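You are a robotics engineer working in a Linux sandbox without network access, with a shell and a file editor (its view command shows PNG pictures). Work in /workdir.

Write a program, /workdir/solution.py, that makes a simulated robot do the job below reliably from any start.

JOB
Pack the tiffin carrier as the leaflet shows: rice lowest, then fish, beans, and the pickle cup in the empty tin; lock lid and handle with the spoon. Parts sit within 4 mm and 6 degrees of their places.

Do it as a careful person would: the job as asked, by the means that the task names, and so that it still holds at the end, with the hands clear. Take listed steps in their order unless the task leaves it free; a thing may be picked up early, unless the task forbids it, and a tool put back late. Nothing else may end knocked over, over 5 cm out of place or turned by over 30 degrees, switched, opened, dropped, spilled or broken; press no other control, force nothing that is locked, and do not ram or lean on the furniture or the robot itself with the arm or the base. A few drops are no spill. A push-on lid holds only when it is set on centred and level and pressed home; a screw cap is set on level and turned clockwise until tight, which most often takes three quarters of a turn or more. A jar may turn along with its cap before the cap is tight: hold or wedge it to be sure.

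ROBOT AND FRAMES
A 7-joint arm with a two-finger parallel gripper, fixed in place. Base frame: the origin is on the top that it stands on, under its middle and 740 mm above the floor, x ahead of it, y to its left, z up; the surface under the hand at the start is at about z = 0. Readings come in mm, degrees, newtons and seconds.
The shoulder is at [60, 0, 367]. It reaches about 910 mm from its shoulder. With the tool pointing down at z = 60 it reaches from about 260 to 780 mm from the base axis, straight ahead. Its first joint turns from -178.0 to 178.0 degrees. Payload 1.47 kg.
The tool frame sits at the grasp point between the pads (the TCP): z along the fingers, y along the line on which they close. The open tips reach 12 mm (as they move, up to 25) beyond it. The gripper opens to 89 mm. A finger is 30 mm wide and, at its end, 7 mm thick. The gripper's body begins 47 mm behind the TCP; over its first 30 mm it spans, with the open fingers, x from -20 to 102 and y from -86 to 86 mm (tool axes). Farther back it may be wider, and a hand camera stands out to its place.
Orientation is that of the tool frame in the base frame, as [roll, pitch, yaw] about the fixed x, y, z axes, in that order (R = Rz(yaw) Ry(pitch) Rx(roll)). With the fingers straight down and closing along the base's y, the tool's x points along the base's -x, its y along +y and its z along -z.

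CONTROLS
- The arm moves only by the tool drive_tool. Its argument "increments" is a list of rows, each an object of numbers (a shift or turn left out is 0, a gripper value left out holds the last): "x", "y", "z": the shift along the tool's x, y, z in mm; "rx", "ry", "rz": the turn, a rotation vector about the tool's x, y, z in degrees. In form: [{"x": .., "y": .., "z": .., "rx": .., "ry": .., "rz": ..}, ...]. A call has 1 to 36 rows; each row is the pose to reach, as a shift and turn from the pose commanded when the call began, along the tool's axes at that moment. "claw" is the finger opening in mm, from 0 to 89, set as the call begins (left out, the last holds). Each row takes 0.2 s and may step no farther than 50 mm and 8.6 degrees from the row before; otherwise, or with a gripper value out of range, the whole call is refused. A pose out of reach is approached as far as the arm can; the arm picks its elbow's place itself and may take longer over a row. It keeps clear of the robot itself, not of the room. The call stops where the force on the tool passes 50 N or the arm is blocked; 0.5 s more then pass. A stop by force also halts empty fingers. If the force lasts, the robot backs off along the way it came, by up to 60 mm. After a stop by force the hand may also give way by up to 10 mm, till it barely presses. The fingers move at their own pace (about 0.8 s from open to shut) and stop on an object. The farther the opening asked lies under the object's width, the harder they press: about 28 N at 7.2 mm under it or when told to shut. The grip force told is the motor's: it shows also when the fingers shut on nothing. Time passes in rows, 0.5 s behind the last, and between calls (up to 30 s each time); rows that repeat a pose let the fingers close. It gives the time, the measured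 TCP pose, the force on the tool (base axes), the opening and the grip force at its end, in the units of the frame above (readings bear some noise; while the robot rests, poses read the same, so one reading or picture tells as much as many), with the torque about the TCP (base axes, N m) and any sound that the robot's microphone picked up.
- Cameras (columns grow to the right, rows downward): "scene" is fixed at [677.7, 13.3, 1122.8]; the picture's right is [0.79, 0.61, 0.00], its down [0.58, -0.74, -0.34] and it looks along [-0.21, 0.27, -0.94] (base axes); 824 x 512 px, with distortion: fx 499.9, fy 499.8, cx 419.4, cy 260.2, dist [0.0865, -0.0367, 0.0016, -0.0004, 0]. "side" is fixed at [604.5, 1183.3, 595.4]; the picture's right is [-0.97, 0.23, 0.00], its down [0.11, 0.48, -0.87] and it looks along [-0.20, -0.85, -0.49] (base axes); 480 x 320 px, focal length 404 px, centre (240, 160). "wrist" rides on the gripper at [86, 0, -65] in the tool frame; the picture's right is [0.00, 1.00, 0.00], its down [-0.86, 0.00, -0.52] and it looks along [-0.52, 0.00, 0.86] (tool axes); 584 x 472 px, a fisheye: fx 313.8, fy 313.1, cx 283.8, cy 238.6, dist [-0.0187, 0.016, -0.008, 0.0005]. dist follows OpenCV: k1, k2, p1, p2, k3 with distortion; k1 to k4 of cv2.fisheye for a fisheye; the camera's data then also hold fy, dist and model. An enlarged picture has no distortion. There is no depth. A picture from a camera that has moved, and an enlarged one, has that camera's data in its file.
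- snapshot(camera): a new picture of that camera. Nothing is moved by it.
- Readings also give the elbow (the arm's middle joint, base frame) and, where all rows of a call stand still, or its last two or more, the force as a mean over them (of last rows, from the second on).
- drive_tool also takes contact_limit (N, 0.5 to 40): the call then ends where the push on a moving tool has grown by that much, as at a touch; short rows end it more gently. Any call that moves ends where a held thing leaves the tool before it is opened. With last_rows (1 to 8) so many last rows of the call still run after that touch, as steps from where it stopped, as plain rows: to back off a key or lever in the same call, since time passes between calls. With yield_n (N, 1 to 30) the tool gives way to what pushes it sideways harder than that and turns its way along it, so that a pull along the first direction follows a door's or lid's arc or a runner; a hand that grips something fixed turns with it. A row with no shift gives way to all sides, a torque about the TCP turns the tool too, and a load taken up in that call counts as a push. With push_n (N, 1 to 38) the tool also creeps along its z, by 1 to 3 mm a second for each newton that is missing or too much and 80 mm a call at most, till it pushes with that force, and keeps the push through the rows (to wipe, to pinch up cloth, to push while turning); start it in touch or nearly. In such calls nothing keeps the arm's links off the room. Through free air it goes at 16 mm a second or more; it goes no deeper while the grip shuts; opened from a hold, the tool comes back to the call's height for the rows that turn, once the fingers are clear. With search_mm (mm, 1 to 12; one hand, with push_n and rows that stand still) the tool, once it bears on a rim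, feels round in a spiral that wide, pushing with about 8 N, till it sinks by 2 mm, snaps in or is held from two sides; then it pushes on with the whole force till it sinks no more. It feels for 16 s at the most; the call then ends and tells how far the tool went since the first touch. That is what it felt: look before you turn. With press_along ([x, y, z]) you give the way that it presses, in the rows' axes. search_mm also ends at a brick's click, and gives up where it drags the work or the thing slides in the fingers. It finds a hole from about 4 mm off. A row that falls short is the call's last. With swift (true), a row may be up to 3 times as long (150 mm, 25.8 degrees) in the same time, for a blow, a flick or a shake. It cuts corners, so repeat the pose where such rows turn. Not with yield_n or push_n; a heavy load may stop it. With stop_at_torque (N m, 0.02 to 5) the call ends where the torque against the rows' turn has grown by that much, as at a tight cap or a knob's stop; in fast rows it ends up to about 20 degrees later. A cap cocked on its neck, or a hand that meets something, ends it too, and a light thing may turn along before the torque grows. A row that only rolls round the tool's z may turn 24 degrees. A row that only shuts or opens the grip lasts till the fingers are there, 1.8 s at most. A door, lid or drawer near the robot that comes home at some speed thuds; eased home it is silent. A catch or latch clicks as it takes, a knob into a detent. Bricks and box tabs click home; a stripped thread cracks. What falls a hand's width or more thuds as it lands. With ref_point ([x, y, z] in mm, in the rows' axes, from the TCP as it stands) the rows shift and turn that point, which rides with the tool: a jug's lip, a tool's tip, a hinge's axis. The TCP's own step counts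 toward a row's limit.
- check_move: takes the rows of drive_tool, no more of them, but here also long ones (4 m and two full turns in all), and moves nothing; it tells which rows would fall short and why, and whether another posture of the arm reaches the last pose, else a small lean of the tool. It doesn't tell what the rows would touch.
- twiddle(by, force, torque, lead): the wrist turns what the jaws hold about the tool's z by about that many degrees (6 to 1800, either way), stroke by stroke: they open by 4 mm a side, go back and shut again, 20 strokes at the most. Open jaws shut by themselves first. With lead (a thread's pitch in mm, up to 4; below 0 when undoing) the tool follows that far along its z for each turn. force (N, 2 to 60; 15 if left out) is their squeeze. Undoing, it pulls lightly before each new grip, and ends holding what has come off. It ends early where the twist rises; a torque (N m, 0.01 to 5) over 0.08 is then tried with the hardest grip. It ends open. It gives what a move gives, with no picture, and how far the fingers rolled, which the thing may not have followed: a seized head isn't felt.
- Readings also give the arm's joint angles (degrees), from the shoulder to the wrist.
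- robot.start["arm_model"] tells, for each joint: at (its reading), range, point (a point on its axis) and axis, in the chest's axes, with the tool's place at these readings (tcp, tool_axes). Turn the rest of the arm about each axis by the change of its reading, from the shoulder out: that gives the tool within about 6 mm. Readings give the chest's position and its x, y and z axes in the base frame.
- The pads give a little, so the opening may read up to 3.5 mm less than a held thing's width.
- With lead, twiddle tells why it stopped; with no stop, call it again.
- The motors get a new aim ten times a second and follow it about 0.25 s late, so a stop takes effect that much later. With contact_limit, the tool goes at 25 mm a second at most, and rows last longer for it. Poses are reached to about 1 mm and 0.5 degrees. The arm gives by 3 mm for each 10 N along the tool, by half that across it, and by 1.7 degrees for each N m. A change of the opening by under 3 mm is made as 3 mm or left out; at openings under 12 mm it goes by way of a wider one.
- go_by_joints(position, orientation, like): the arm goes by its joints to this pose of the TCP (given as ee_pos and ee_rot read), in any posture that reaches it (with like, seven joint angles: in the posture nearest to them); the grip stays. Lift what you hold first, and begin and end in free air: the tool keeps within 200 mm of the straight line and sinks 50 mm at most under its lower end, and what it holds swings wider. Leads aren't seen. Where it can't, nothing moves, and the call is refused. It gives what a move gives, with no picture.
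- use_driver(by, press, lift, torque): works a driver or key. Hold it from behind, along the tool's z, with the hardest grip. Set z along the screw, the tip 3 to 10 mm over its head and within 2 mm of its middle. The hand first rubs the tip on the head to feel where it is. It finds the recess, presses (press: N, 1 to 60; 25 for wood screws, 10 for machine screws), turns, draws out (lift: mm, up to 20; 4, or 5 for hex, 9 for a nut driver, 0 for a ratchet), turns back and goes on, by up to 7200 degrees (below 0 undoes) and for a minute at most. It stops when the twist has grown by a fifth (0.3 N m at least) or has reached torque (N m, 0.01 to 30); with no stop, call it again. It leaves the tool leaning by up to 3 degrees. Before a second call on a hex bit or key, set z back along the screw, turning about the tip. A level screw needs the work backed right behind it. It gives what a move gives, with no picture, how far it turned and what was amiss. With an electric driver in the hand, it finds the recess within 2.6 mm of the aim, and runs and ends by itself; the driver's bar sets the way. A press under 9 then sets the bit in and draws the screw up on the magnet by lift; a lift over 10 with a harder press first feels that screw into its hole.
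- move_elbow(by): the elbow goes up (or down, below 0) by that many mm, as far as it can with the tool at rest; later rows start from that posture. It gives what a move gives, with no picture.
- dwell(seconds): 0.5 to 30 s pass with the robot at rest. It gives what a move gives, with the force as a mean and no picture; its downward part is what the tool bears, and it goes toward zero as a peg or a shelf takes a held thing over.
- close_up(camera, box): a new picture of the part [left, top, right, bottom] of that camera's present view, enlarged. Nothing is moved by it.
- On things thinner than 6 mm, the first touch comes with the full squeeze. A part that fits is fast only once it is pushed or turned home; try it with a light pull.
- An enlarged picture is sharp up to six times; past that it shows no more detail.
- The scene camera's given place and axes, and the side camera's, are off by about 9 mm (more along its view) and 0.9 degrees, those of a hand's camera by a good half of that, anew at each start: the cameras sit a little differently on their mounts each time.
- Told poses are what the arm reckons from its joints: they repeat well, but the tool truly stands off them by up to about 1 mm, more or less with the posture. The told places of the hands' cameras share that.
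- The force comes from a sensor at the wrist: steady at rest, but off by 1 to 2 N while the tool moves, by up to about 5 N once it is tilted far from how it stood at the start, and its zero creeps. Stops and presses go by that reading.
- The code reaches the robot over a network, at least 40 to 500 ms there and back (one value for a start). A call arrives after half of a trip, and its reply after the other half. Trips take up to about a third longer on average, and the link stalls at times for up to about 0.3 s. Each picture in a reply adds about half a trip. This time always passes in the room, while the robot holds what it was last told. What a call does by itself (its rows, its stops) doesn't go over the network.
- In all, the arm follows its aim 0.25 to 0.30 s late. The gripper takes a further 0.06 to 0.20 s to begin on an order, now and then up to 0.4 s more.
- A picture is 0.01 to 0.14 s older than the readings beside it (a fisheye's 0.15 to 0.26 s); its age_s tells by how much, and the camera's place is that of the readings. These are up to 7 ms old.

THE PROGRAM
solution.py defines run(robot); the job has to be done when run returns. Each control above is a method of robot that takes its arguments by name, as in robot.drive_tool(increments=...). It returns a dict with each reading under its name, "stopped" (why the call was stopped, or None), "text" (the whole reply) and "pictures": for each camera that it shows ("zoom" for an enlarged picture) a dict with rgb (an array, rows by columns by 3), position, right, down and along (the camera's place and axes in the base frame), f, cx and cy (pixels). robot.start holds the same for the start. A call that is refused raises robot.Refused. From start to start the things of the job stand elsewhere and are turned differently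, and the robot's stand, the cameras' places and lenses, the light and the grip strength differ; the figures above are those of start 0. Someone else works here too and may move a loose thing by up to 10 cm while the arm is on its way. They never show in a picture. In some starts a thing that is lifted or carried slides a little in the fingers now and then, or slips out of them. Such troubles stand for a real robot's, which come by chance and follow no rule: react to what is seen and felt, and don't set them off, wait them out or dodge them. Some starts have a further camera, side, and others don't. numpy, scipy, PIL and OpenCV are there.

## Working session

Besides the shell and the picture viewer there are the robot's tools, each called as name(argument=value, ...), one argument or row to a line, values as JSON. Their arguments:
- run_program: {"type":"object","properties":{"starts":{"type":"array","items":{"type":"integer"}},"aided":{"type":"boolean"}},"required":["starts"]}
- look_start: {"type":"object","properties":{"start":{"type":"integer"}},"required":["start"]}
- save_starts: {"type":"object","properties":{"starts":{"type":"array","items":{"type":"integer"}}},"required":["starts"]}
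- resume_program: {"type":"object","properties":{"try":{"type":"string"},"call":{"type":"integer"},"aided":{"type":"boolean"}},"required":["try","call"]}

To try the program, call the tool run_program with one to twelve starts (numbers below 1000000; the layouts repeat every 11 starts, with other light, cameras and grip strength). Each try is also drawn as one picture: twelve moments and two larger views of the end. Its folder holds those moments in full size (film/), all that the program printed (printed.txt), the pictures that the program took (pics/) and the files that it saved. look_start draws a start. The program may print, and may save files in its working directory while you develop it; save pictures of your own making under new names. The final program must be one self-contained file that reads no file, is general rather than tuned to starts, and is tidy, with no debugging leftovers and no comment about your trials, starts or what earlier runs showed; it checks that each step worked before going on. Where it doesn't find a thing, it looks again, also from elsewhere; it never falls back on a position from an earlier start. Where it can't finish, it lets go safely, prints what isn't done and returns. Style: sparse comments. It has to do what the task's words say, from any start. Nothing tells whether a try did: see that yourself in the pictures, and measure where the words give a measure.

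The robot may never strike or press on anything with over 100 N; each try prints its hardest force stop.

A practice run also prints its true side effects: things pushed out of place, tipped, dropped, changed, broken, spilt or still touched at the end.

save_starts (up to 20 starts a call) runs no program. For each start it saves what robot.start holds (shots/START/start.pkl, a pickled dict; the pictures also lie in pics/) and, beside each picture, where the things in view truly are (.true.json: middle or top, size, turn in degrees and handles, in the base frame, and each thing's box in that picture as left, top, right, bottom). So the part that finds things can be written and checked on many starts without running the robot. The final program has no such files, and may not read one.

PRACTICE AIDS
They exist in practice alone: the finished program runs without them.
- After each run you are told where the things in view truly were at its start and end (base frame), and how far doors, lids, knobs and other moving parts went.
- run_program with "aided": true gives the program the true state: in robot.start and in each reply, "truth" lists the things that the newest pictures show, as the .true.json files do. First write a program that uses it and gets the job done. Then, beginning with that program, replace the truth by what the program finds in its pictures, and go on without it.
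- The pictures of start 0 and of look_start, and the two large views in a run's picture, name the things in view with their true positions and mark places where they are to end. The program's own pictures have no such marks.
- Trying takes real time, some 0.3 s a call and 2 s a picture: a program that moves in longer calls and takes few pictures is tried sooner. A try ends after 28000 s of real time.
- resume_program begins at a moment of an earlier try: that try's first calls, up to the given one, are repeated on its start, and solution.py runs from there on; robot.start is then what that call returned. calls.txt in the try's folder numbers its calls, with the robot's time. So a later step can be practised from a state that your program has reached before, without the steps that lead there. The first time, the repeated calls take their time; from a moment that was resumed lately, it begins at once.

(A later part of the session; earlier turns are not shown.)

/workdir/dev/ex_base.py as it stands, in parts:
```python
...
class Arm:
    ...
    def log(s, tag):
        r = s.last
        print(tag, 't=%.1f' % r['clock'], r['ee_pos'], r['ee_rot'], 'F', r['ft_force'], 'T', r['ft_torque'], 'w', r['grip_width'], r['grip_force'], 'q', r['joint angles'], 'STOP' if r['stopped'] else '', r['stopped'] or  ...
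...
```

View /workdir/pics/a.png

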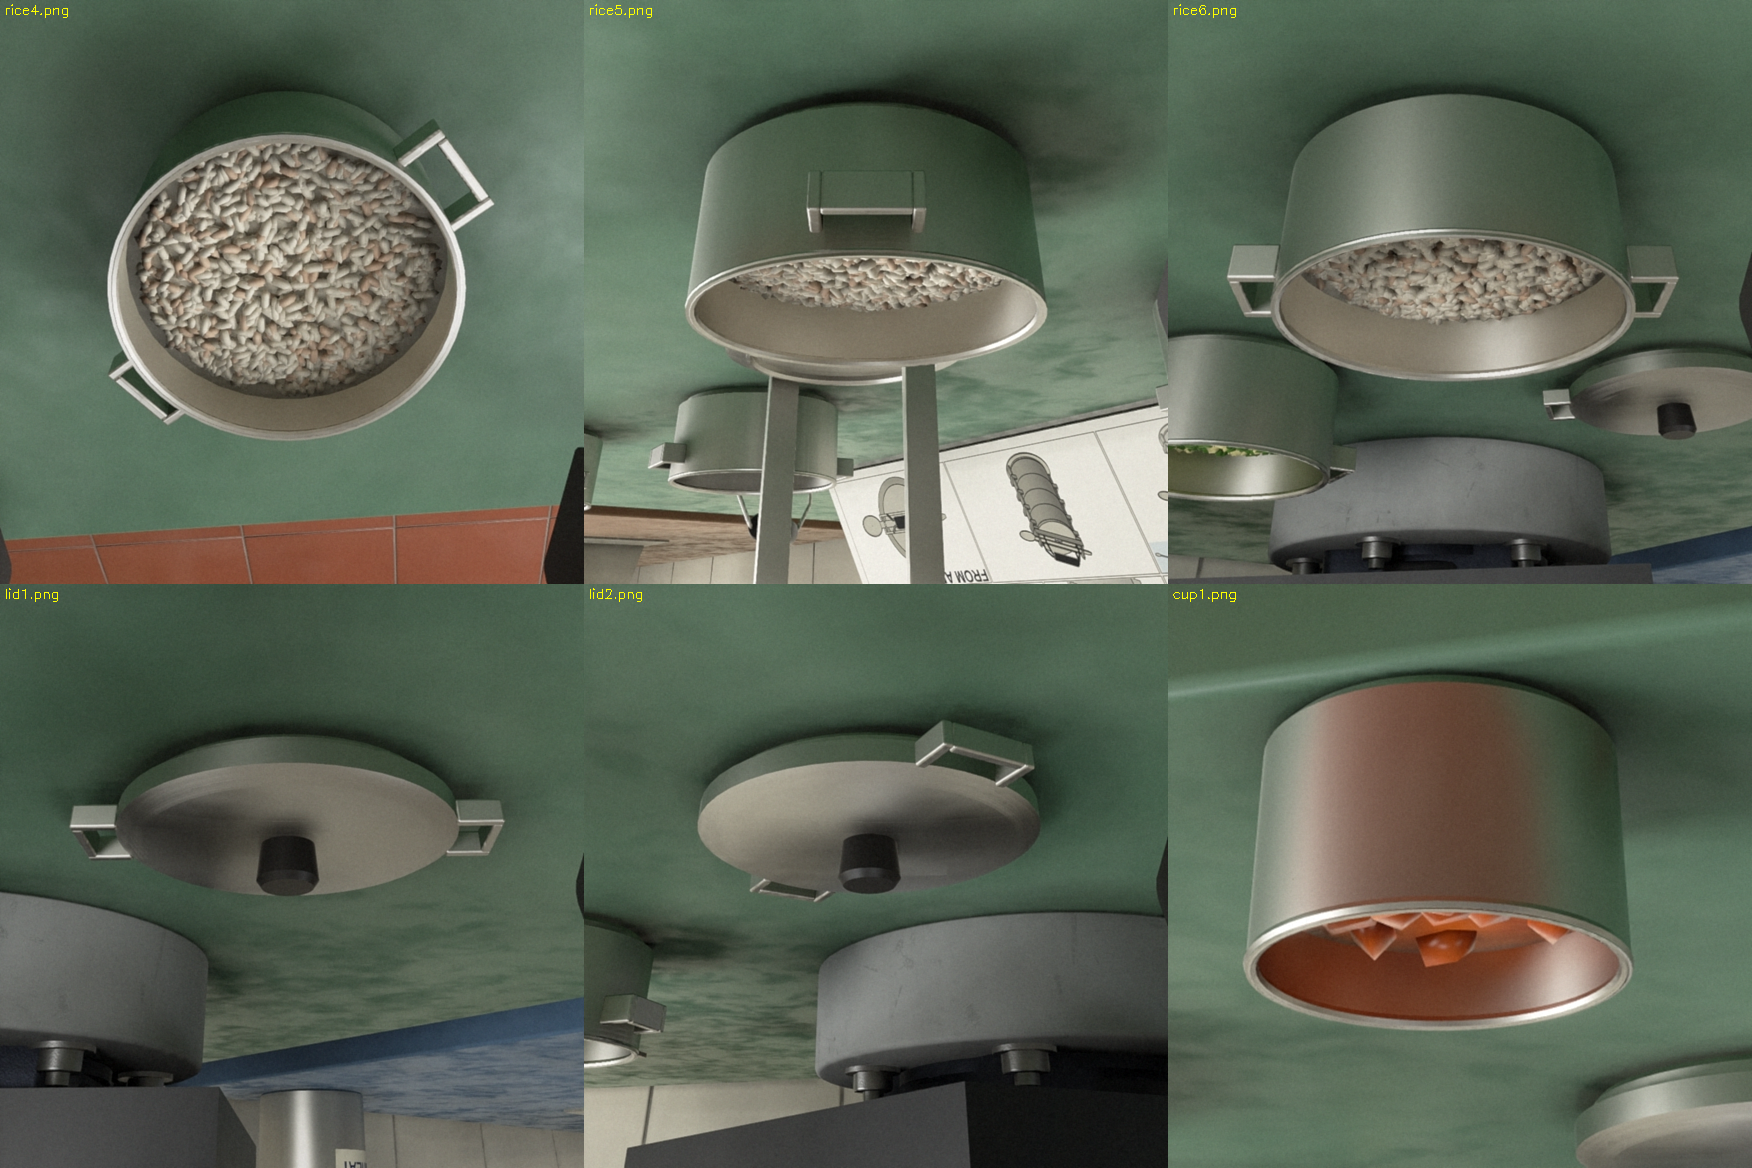

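View /workdir/pics/b.png

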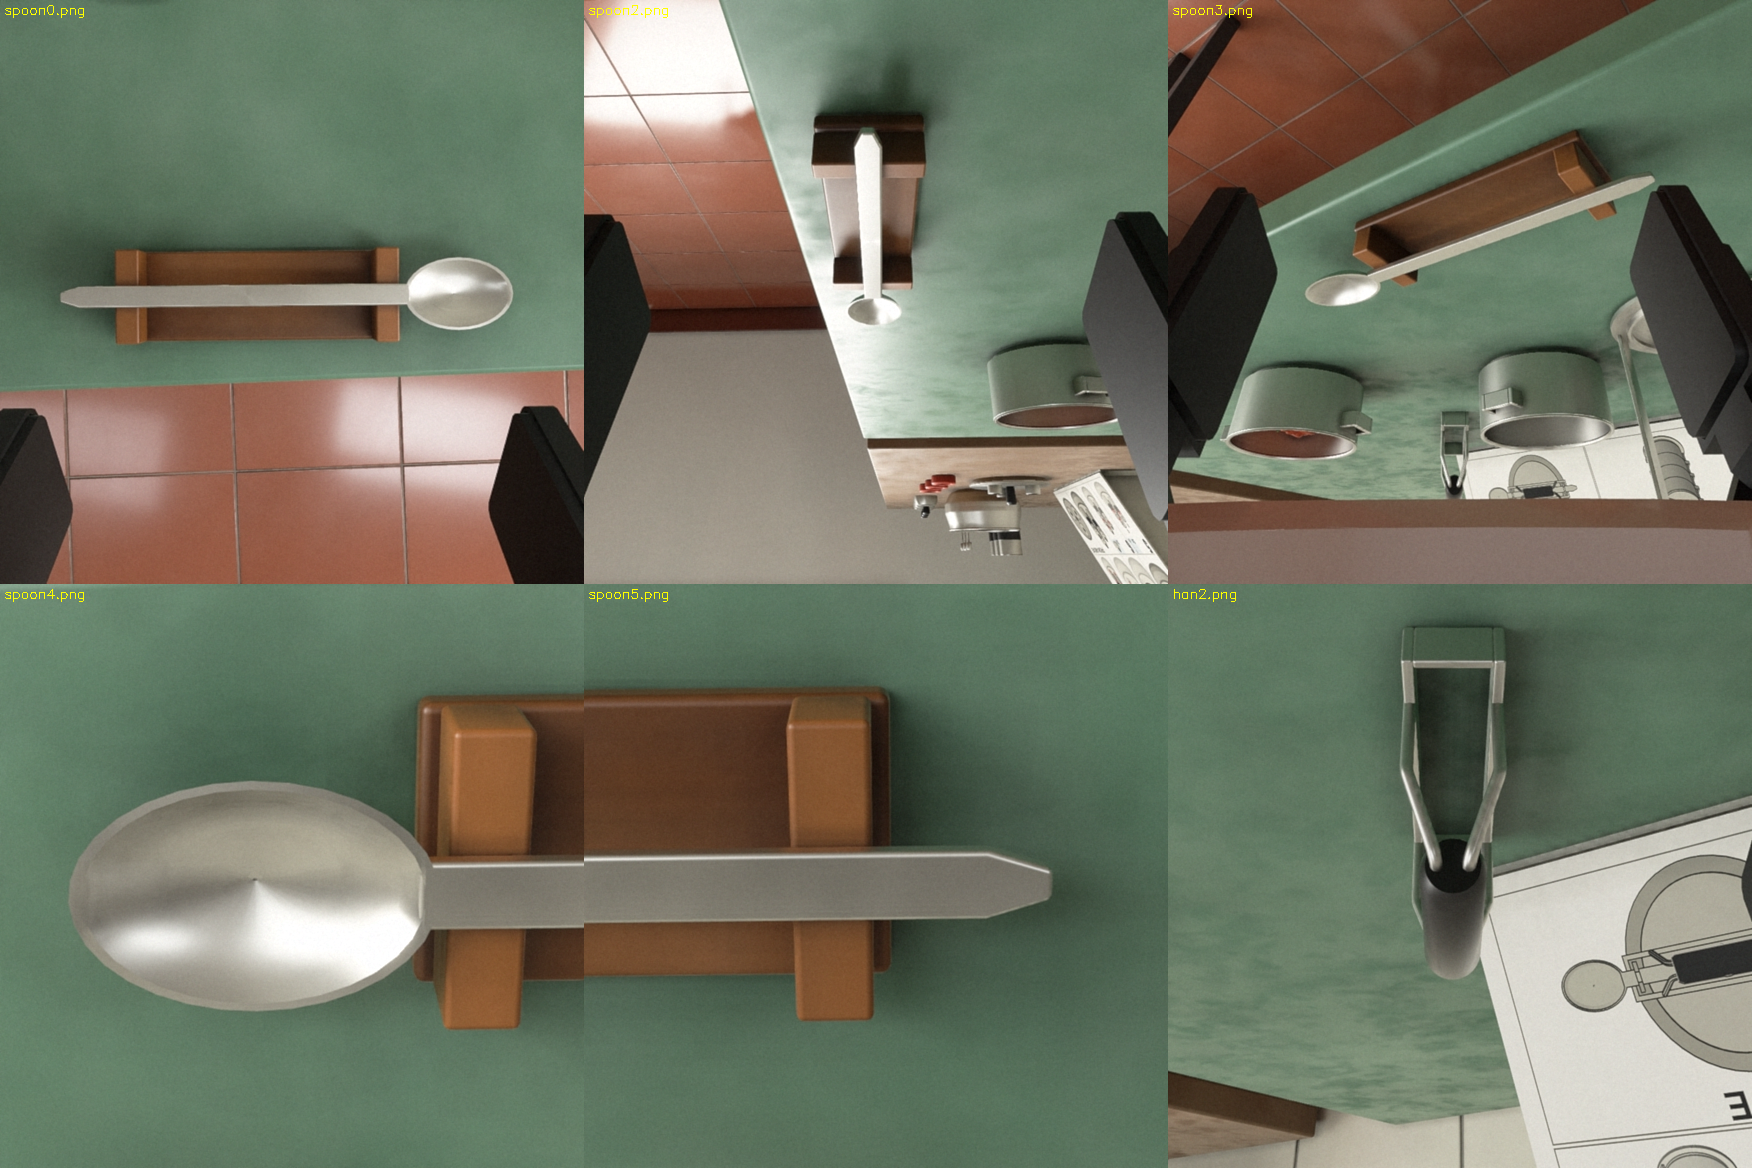

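View /workdir/pics/c.png

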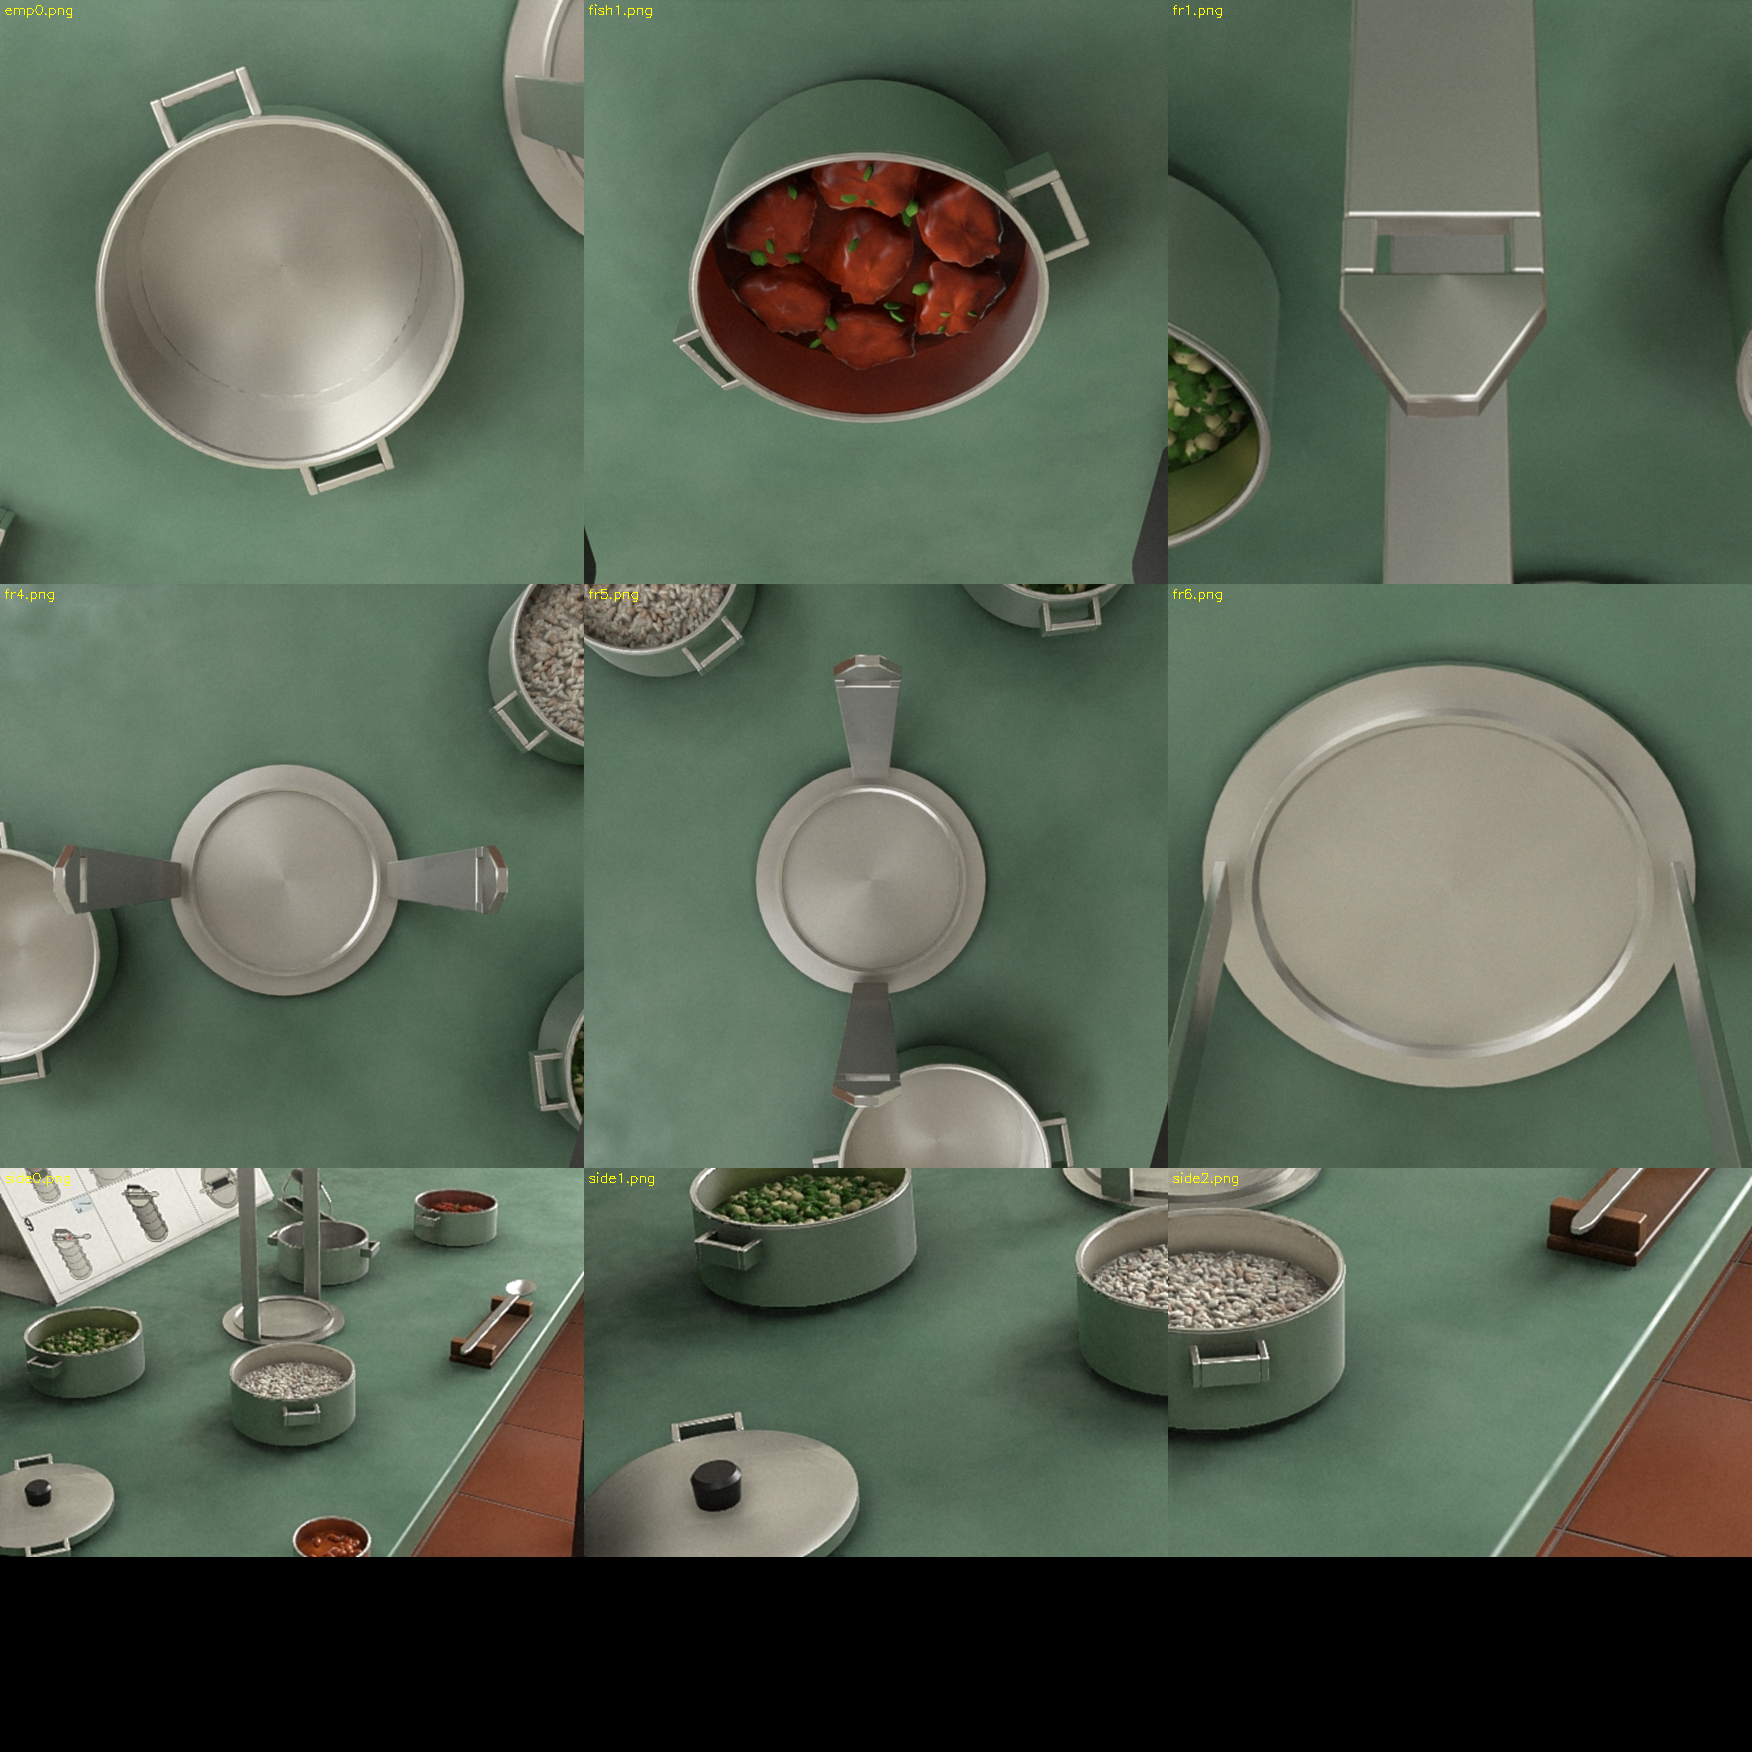

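```bash
cd /workdir/dev; cat > meas.py <<'EOF'
import numpy as np, cv2, pickle, sys
from scipy.spatial.transform import Rotation as Rot
from scipy.optimize import least_squares
from scipy.ndimage import map_coordinates
np.set_printoptions(precision=2,suppress=True,linewidth=150)
class V:
    def __init__(s,f):
        d=pickle.load(open(f,'rb')); s.d=d; p=d['pic']; s.pic=p; s.rgb=p['rgb']; s.name=f
        s.C=np.array([p['right'],p['down'],p['along']]).T; s.c=np.array(p['position']); s.Rt=d['R']; s.pt=d['p']
        s.f,s.cx,s.cy=p['f'],p['cx'],p['cy']
    def pose(s,he):
        return s.c+s.Rt@he[:3], s.Rt@Rot.from_rotvec(he[3:6],degrees=True).as_matrix()@s.Rt.T@s.C
    def proj(s,P,he):
        c,C=s.pose(he); X=(P-c)@C
        return X[...,:2]/X[...,2:]*s.f+[s.cx,s.cy]
    def ray(s,uv,he):
        c,C=s.pose(he); d=C@np.array([(uv[0]-s.cx)/s.f,(uv[1]-s.cy)/s.f,1]); return c,d/np.linalg.norm(d)
def circ(r,z,n=120):
    a=np.linspace(0,2*np.pi,n,endpoint=False); return np.c_[r*np.cos(a),r*np.sin(a),a*0+z]
EOF
python3 -c "
from meas import *
for n in ['rice0','rice1','rice5','spoon2','fr1','side0']:
    v=V('../runs/005_start3/'+n+'.pkl'); print(n,v.f,v.cx,v.cy,v.Rt.T@(v.c-v.pt),(v.Rt.T@v.C).T.round(3).tolist(),v.pic.keys())
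"; cat ../runs/005_start3/printed.txt | sed -n 8,45p
```

```text
rice0 787.9 289.7 295.1 [ 86.17  -0.03 -64.77] [[0.001, 1.0, 0.001], [-0.856, 0.001, -0.516], [-0.516, -0.0, 0.856]] dict_keys(['position', 'right', 'down', 'along', 'f', 'cx', 'cy', 'age_s', 'rgb'])
rice1 785.1 291.3 295.1 [ 86.27  -0.08 -64.64] [[0.0, 1.0, 0.001], [-0.856, 0.001, -0.517], [-0.517, -0.001, 0.856]] dict_keys(['position', 'right', 'down', 'along', 'f', 'cx', 'cy', 'age_s', 'rgb'])
rice5 769.4 294.4 1.2 [ 86.85  -0.3  -64.51] [[-0.0, 1.0, 0.001], [-0.856, 0.0, -0.517], [-0.517, -0.001, 0.856]] dict_keys(['position', 'right', 'down', 'along', 'f', 'cx', 'cy', 'age_s', 'rgb'])
spoon2 566.6 292.7 96.0 [ 86.53  -0.01 -64.91] [[0.0, 1.0, -0.0], [-0.857, 0.0, -0.516], [-0.516, 0.0, 0.857]] dict_keys(['position', 'right', 'down', 'along', 'f', 'cx', 'cy', 'age_s', 'rgb'])
fr1 2175.0 297.6 306.9 [ 86.55   0.29 -64.4 ] [[0.0, 1.0, 0.001], [-0.856, 0.0, -0.518], [-0.518, -0.001, 0.856]] dict_keys(['position', 'right', 'down', 'along', 'f', 'cx', 'cy', 'age_s', 'rgb'])
side0 835.7 272.0 64.0 [378.06 767.84 -63.1 ] [[0.869, -0.494, -0.001], [0.171, 0.299, 0.939], [-0.464, -0.816, 0.345]] dict_keys(['position', 'right', 'down', 'along', 'f', 'cx', 'cy', 'age_s', 'rgb'])
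rice6 t=66.9 [499.5, -100.2, 89.1] [-179.9, 15.2, -10.1] F [-0.2, -0.5, 0.4] T [0.05, -0.04, -0.02] w 88.8 0.1 q [-12.3, 30.1, -0.3, 117.4, -0.5, 47.7, -2.1]   []
TEXT clock: 74.2
ee_pos: [164.6, -149.8, 237.7]
ee_rot: [-180.0, -20.0, 0.0]
ft_force: [-0.1, 0.0, 0.5]
ft_torque: [-0.01, -0.01, 0.0]
grip_width: 88.8
grip_force: 0.0
joint angles: [-94.1, -79.1, 16.9, 181.1, 37.2, 80.3, -98.3]
elbow: [94.7, 275.9, 471.9]
out of reach, approached as far as the arm can: row 2 (row 2: the arm would meet the robot's body; short by 4.0 mm and 0.0 degrees)
joints allow a turn about the tool's z of: [40.0, -70.0]
chest position: [-0.2, 0.1, 367.2]
chest axes: [[1.0, 0.0, 0.0], [0.0, 1.0, 0.0], [0.0, 0.0, 1.0]]
lid0 t=74.2 [164.6, -149.8, 237.7] [-180.0, -20.0, 0.0] F [-0.1, 0.0, 0.5] T [-0.01, -0.01, 0.0] w 88.8 0.0 q [-94.1, -79.1, 16.9, 181.1, 37.2, 80.3, -98.3]   []
TEXT clock: 75.8
ee_pos: [165.2, -150.2, 279.8]
ee_rot: [179.9, -20.0, 0.0]
ft_force: [0.0, 0.1, 0.1]
ft_torque: [-0.02, 0.0, -0.01]
grip_width: 88.8
grip_force: 0.0
joint angles: [-96.8, -78.7, 13.4, 174.4, 33.2, 86.4, -97.1]
elbow: [105.1, 274.1, 474.1]
out of reach, approached as far as the arm can: row 2 (row 2: the arm would meet the robot's body; short by 21.0 mm and 0.0 degrees)
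joints allow a turn about the tool's z of: [0.0, -50.0]
chest position: [-0.1, 0.1, 367.2]
chest axes: [[1.0, 0.0, 0.0], [0.0, 1.0, 0.0], [0.0, 0.0, 1.0]]
lid1 t=82.1 [302.0, -150.5, 63.8] [179.8, 20.1, 0.0] F [-0.2, -0.2, 0.3] T [0.03, -0.02, -0.01] w 88.8 0.1 q [-8.6, 16.6, -17.1, 150.3, -7.4, 32.1, -18.9]   []
lid2 t=89.2 [242.0, -254.9, 63.7] [180.0, 20.0, -59.9] F [-0.1, -0.1, 0.2] T [0.0, 0.01, 0.0] w 88.8 0.0 q [-57.4, 19.8, 2.0, 142.6, 1.4, 37.5, 3.3]   []
cup0 t=97.8 [388.6, -281.2, 129.6] [179.9, -31.1, -180.0] F [-0.2, -0.3, 0.2] T [0.03, -0.02, -0.01] w 88.8 0.0 q [-29.9, 30.3, -3.0, 110.5, -15.9, 66.9, 157.1]   []
cup1 t=106.5 [390.8, -353.7, 54.2] [180.0, 20.0, -59.8] F [0.1, -0.2, -0.1] T [0.03, 0.05, -0.01] w 88.8 0.1 q [-49.8, 42.3, 1.5, 102.8, 3.5, 54.7, 8.7]   []
spoon0 t=115.1 [643.9, -21.4, 149.1] [-179.8, -31.1, 133.0] F [-0.2, -0.5, -0.1] T [0.06, 0.01, -0.05] w 88.8 0.0 q [-26.7, 60.6, 31.5, 61.7, -6.6, 86.4, -135.2]   []
spoon1 t=124.5 [589.8, 36.9, 148.6] [179.9, -31.0, -46.8] F [0.0, -0.2, 0.5] T [0.06, -0.01, 0.02] w 88.8 0.1 q [29.9, 23.5, -22.0, 126.1, -50.8, 22.5, 103.7]   []
spoon2 t=131.2 [518.4, -84.1, 92.4] [-180.0, 20.0, -137.0] F [0.4, -0.3, -0.1] T [0.04, 0.05, 0.03] w 88.8 0.0 q [-14.7, 23.1, 3.1, 133.9, 53.7, 18.8, 74.3]   []
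spoon3 t=138.1 [634.5, -92.2, 87.5] [179.8, 10.1, -80.0] F [-0.1, -0.6, 0.2] T [0.08, -0.01, 0.0] w 88.8 0.1 q [-10.3, 43.4, -1.8, 95.4, 14.7, 46.1, 57.7]   []
spoon4 t=144.7 [657.5, 67.0, 89.1] [180.0, -10.0, -47.1] F [0.2, -0.5, 0.4] T [0.07, 0.02, 0.02] w 88.8 0.1 q [10.2, 41.4, -2.3, 101.3, -12.7, 32.3, 66.2]   []
spoon5 t=152.8 [555.7, -28.2, 89.4] [180.0, -10.0, -47.0] F [-0.1, -0.1, -0.1] T [0.03, -0.03, 0.02] w 88.8 0.0 q [4.4, 27.0, -6.6, 128.4, -13.4, 18.2, 58.3]   []
```

```bash
cd /workdir/dev; cat >> meas.py <<'EOF'
def feat(rgb):
    x=cv2.GaussianBlur(rgb.astype(np.float32),(0,0),1.0)+12
    L=np.log(x)
    return 2.0*(L[...,0]-L[...,1])+0.7*L[...,0]
def edges(v,P,N,he,L):
    F=getattr(v,'F',None)
    if F is None: F=v.F=feat(v.rgb)
    uv=v.proj(P,he); T=np.cross(N,[0,0,1.]); t=v.proj(P+.1*T,he)-uv; t/=np.linalg.norm(t,axis=1)[:,None]
    n=np.c_[t[:,1],-t[:,0]]; n*=np.sign(((v.proj(P+.1*N,he)-uv)*n).sum(1))[:,None]
    s=np.arange(-L,L+.1,.5)
    pr=np.mean([map_coordinates(F,(uv[:,None]+s[None,:,None]*n[:,None]+k*t[:,None])[...,::-1].transpose(2,0,1),order=1,mode='nearest') for k in(-2,0,2)],0)
    g=-(pr[:,4:]-pr[:,:-4]); i=g.argmax(1)
    return uv+s[2:-2][i][:,None]*n,n,g.max(1)
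def draw(v,lines,he,k=2,col=(0,0,255)):
    im=cv2.resize(v.rgb[:,:,::-1],None,fx=k,fy=k,interpolation=cv2.INTER_CUBIC)
    for l in lines:
        uv=(v.proj(np.array(l,float),he)+.5)*k-.5
        cv2.polylines(im,[np.round(uv*16).astype(np.int32)],False,col,1,cv2.LINE_AA,4)
    return im
EOF
cat > cal.py <<'EOF'
from meas import *
D='../runs/005_start3/'
objs={'rice':(['rice0','rice1','rice2','rice3','rice4'],[385,-80,44.5,50]),'cup':(['cup0'],[349,-281,29.5,24]),'emp':(['emp0'],[512,220,44.5,50]),'fish':(['fish1'],[703,281,44.5,50]),'fr':(['fr4','fr5','fr6'],[432,105,3,60])}
Vs={n:V(D+n+'.pkl') for o in objs.values() for n in o[0]}
x=np.r_[np.zeros(6),np.concatenate([o[1] for o in objs.values()])].astype(float); x0=x.copy()
for L in [30,20,10,5,4]:
    obs=[]
    for j,(k,(ns,_)) in enumerate(objs.items()):
        o=x[6+4*j:10+4*j]
        for n in ns:
            U=circ(1,0); P=U*o[3]+o[:3]
            e,nn,g=edges(Vs[n],P,U,x[:6],L); obs.append((j,Vs[n],U,e,nn))
    def res(x):
        r=[((v.proj(U*x[9+4*j]+x[6+4*j:9+4*j],x[:6])-e)*nn).sum(1) for j,v,U,e,nn in obs]
        pr=(x-x0)[6:].reshape(-1,4)*[.5,.5,3,3]
        return np.r_[np.concatenate(r),pr.ravel(),x[:3]*.1,x[3:6]]
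    s=least_squares(res,x,loss='cauchy',f_scale=max(L/6,.7)); x=s.x
    print(L,x[:6],np.median(abs(s.fun)))
print(x[6:].reshape(-1,4))
r=res(x)[:120*len(obs)].reshape(-1,120); print(np.median(abs(r),1))
np.save('he5.npy',x[:6])
EOF
python3 cal.py
```

```text
30 [-1.85  1.74  0.97  0.11  0.17 -0.56] 0.48250843519765185
20 [-1.46  1.8   0.25  0.13  0.18 -0.59] 0.40221763355041784
10 [-0.96  1.85 -0.53  0.07  0.18 -0.47] 0.419982588760878
5 [-1.06  1.97 -0.43  0.06  0.19 -0.41] 0.38803071369726533
4 [-1.13  2.02 -0.27  0.02  0.18 -0.33] 0.4209215503919233
[[ 386.02  -80.35   45.27   49.74]
 [ 348.95 -280.32   29.49   23.2 ]
 [ 512.81  220.75   44.51   50.03]
 [ 701.39  283.09   44.51   48.3 ]
 [ 432.3   104.65    3.99   60.05]]
[0.02 0.42 0.42 1.61 0.07 0.88 0.02 1.13 0.02 0.02 0.47]
```

```bash
cd /workdir/dev; python3 - <<'EOF'
import re
s=open('meas.py').read()
s=s.replace("""    return uv+s[2:-2][i][:,None]*n,n,g.max(1)""","""    k=np.arange(len(i)); j=np.clip(i,1,g.shape[1]-2); a,b,c=g[k,j-1],g[k,j],g[k,j+1]
    d=np.clip(.5*(a-c)/np.minimum(a-2*b+c,-1e-9),-1,1)
    return uv+(s[2:-2][j]+.5*d)[:,None]*n,n,g.max(1)""")
open('meas.py','w').write(s)
EOF
cat >> cal.py <<'EOF'
ims=[]
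for j,v,U,e,nn in obs:
    im=draw(v,[U*x[9+4*j]+x[6+4*j:9+4*j]],x[:6],1)
    for p in e: cv2.circle(im,tuple(np.round(p).astype(int)),1,(255,0,0),-1)
    ims.append(im)
cv2.imwrite('../pics/a.png',np.vstack([np.hstack(ims[0:3]),np.hstack(ims[3:6]),np.hstack(ims[6:9])]))
EOF
python3 cal.py
```

```text
30 [-1.83  1.74  0.94  0.1   0.17 -0.55] 0.44825648846118915
20 [-1.44  1.8   0.16  0.12  0.19 -0.57] 0.39124665693274285
10 [-0.96  1.85 -0.53  0.06  0.18 -0.45] 0.34904219940655784
5 [-1.05  2.   -0.45  0.03  0.19 -0.35] 0.2924653643809748
4 [-1.08  2.04 -0.41  0.03  0.19 -0.34] 0.2786217681516039
[[ 386.02  -80.34   45.28   49.77]
 [ 348.94 -280.33   29.49   23.22]
 [ 512.82  220.76   44.51   50.06]
 [ 701.49  283.2    44.51   48.33]
 [ 432.33  104.67    3.93   60.08]]
[0.18 0.25 0.32 1.73 0.22 0.94 0.11 1.   0.21 0.11 0.3 ]
```

View /workdir/pics/a.png

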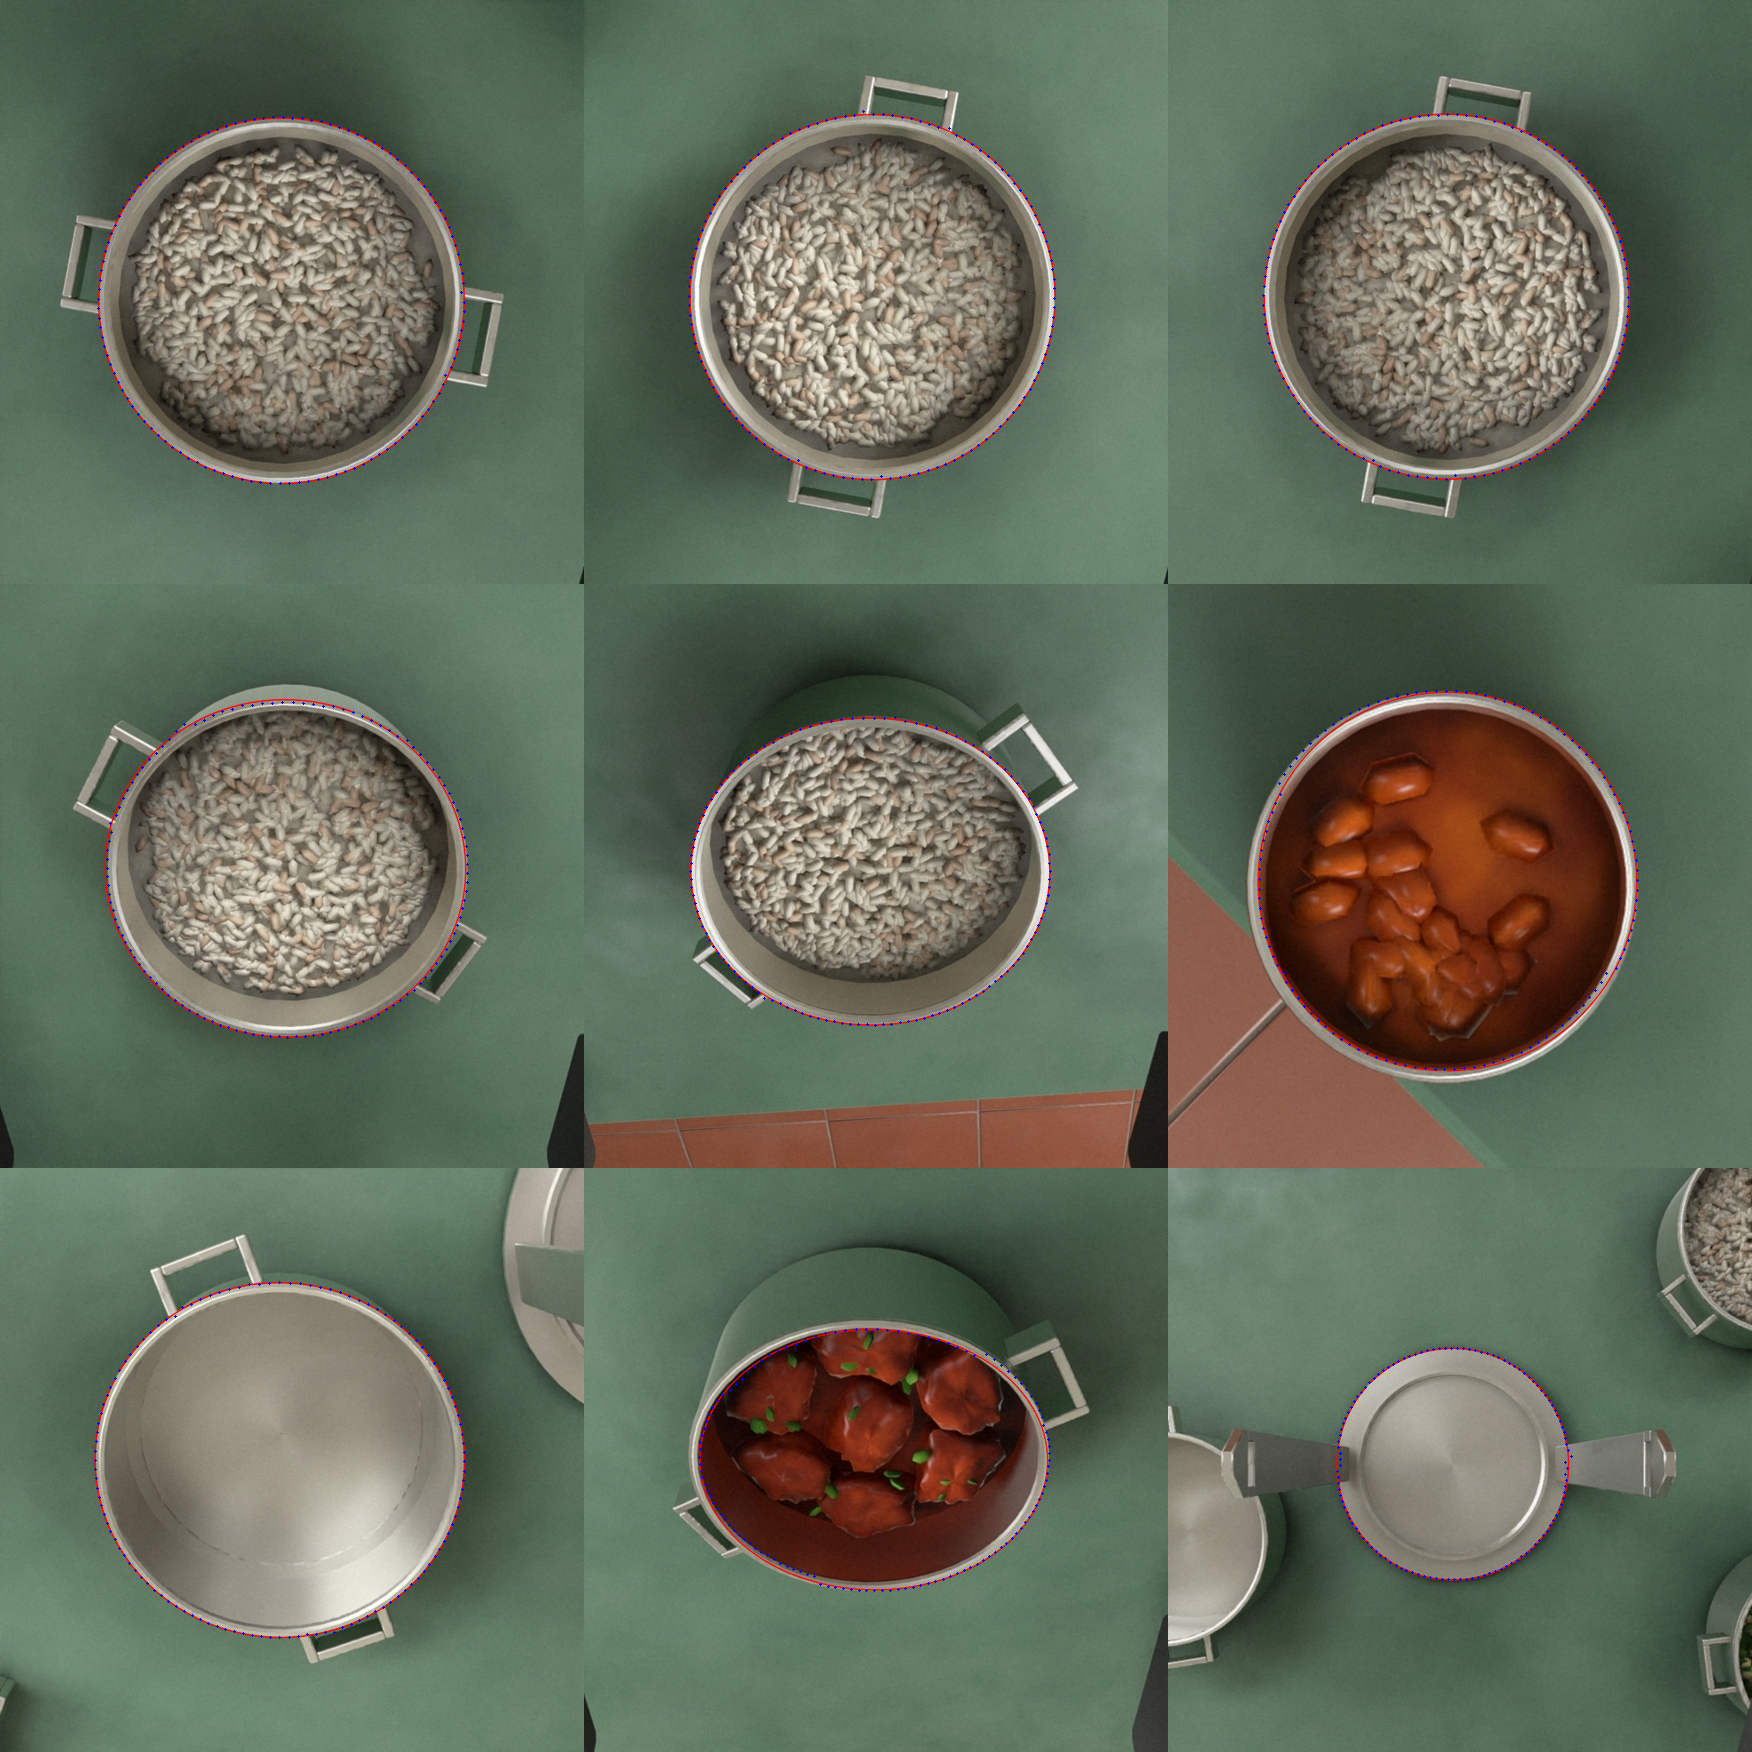

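```bash
cd /workdir/dev; python3 - <<'EOF'
s=open('meas.py').read()
s=s.replace("return 2.0*(L[...,0]-L[...,1])+0.7*L[...,0]","return 0.8*L.min(2)-1.2*(L.max(2)-L.min(2))")
s+='''
def rect(v,he,O,A,B,ar,br,k=12,step=5):
    a=np.arange(ar[0],ar[1],1/k); b=np.arange(br[1],br[0],-1/k)
    P=np.array(O,float)+a[None,:,None]*np.array(A)+b[:,None,None]*np.array(B)
    uv=v.proj(P,he).astype(np.float32)
    im=cv2.remap(v.rgb[:,:,::-1].copy(),uv[...,0],uv[...,1],cv2.INTER_CUBIC)
    ov=im.copy()
    for x in range(int(np.ceil(ar[0]/step))*step,int(ar[1]),step):
        u=int(round((x-ar[0])*k)); cv2.line(ov,(u,0),(u,im.shape[0]),(0,255,255),1); cv2.putText(im,str(x),(u+2,12),0,.4,(0,255,255),1); cv2.putText(ov,str(x),(u+2,12),0,.4,(0,255,255),1)
    for y in range(int(np.ceil(br[0]/step))*step,int(br[1]),step):
        u=int(round((br[1]-y)*k)); cv2.line(ov,(0,u),(im.shape[1],u),(0,255,255),1); cv2.putText(im,str(y),(2,u-2),0,.4,(0,255,255),1); cv2.putText(ov,str(y),(2,u-2),0,.4,(0,255,255),1)
    return cv2.addWeighted(im,.7,ov,.3,0)
def uvec(y): return np.array([np.cos(np.radians(y)),np.sin(np.radians(y)),0])
def tile(ims,cols,f):
    h=max(i.shape[0] for i in ims); w=max(i.shape[1] for i in ims)
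    ims=[cv2.copyMakeBorder(i,0,h-i.shape[0],0,w-i.shape[1],0) for i in ims]
    while len(ims)%cols: ims.append(ims[0]*0)
    cv2.imwrite(f,np.vstack([np.hstack(ims[i:i+cols]) for i in range(0,len(ims),cols)]))
Z=np.array([0,0,1.])
'''
open('meas.py','w').write(s)
EOF
python3 cal.py; cat > r1.py <<'EOF'
from meas import *
D='../runs/005_start3/'; he=np.load('he5.npy')
v=lambda n:V(D+n+'.pkl')
c=np.array([432.3,104.7,0]); u,w=uvec(41),uvec(131)
ims=[rect(v('fr1'),he,c+56*u,w,Z,(-20,20),(180,220)),
rect(V('../runs/004_start3/f1_0.pkl'),he,c-56*u,w,Z,(-20,20),(180,220)),
rect(v('fr3'),he,c-9*w,u,Z,(35,75),(180,220)),
rect(v('fr2'),he,c-9*w,u,Z,(-75,-35),(180,220)),
rect(v('fr4'),he,c+212*Z,u,w,(35,75),(-20,20)),
rect(v('fr4'),he,c+212*Z,u,w,(-75,-35),(-20,20)),
rect(v('fr6'),he,c+4*Z,u,w,(25,65),(-20,20)),
rect(v('fr6'),he,c+4*Z,u,w,(-65,-25),(-20,20))]
tile(ims,4,'../pics/a.png')
EOF
python3 r1.py
```

```text
30 [-2.78  1.72  1.83 -0.15  0.24 -0.13] 0.38911755848840857
20 [-2.12  1.77  0.86 -0.12  0.23 -0.18] 0.34887906360525944
10 [-1.27  1.83 -0.22 -0.15  0.2  -0.11] 0.3223331666620952
5 [-1.14  2.02 -0.33 -0.18  0.19  0.01] 0.2874400592312319
4 [-1.15  2.05 -0.31 -0.18  0.19  0.03] 0.27776374708766405
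[[ 386.05  -80.37   45.3    49.71]
 [ 349.58 -280.91   29.5    23.96]
 [ 512.83  220.74   44.5    49.98]
 [ 702.85  282.27   44.49   49.9 ]
 [ 432.37  104.63    4.02   59.97]]
[0.16 0.3  0.33 1.87 0.22 0.28 0.11 0.3  0.28 0.12 0.43]
```

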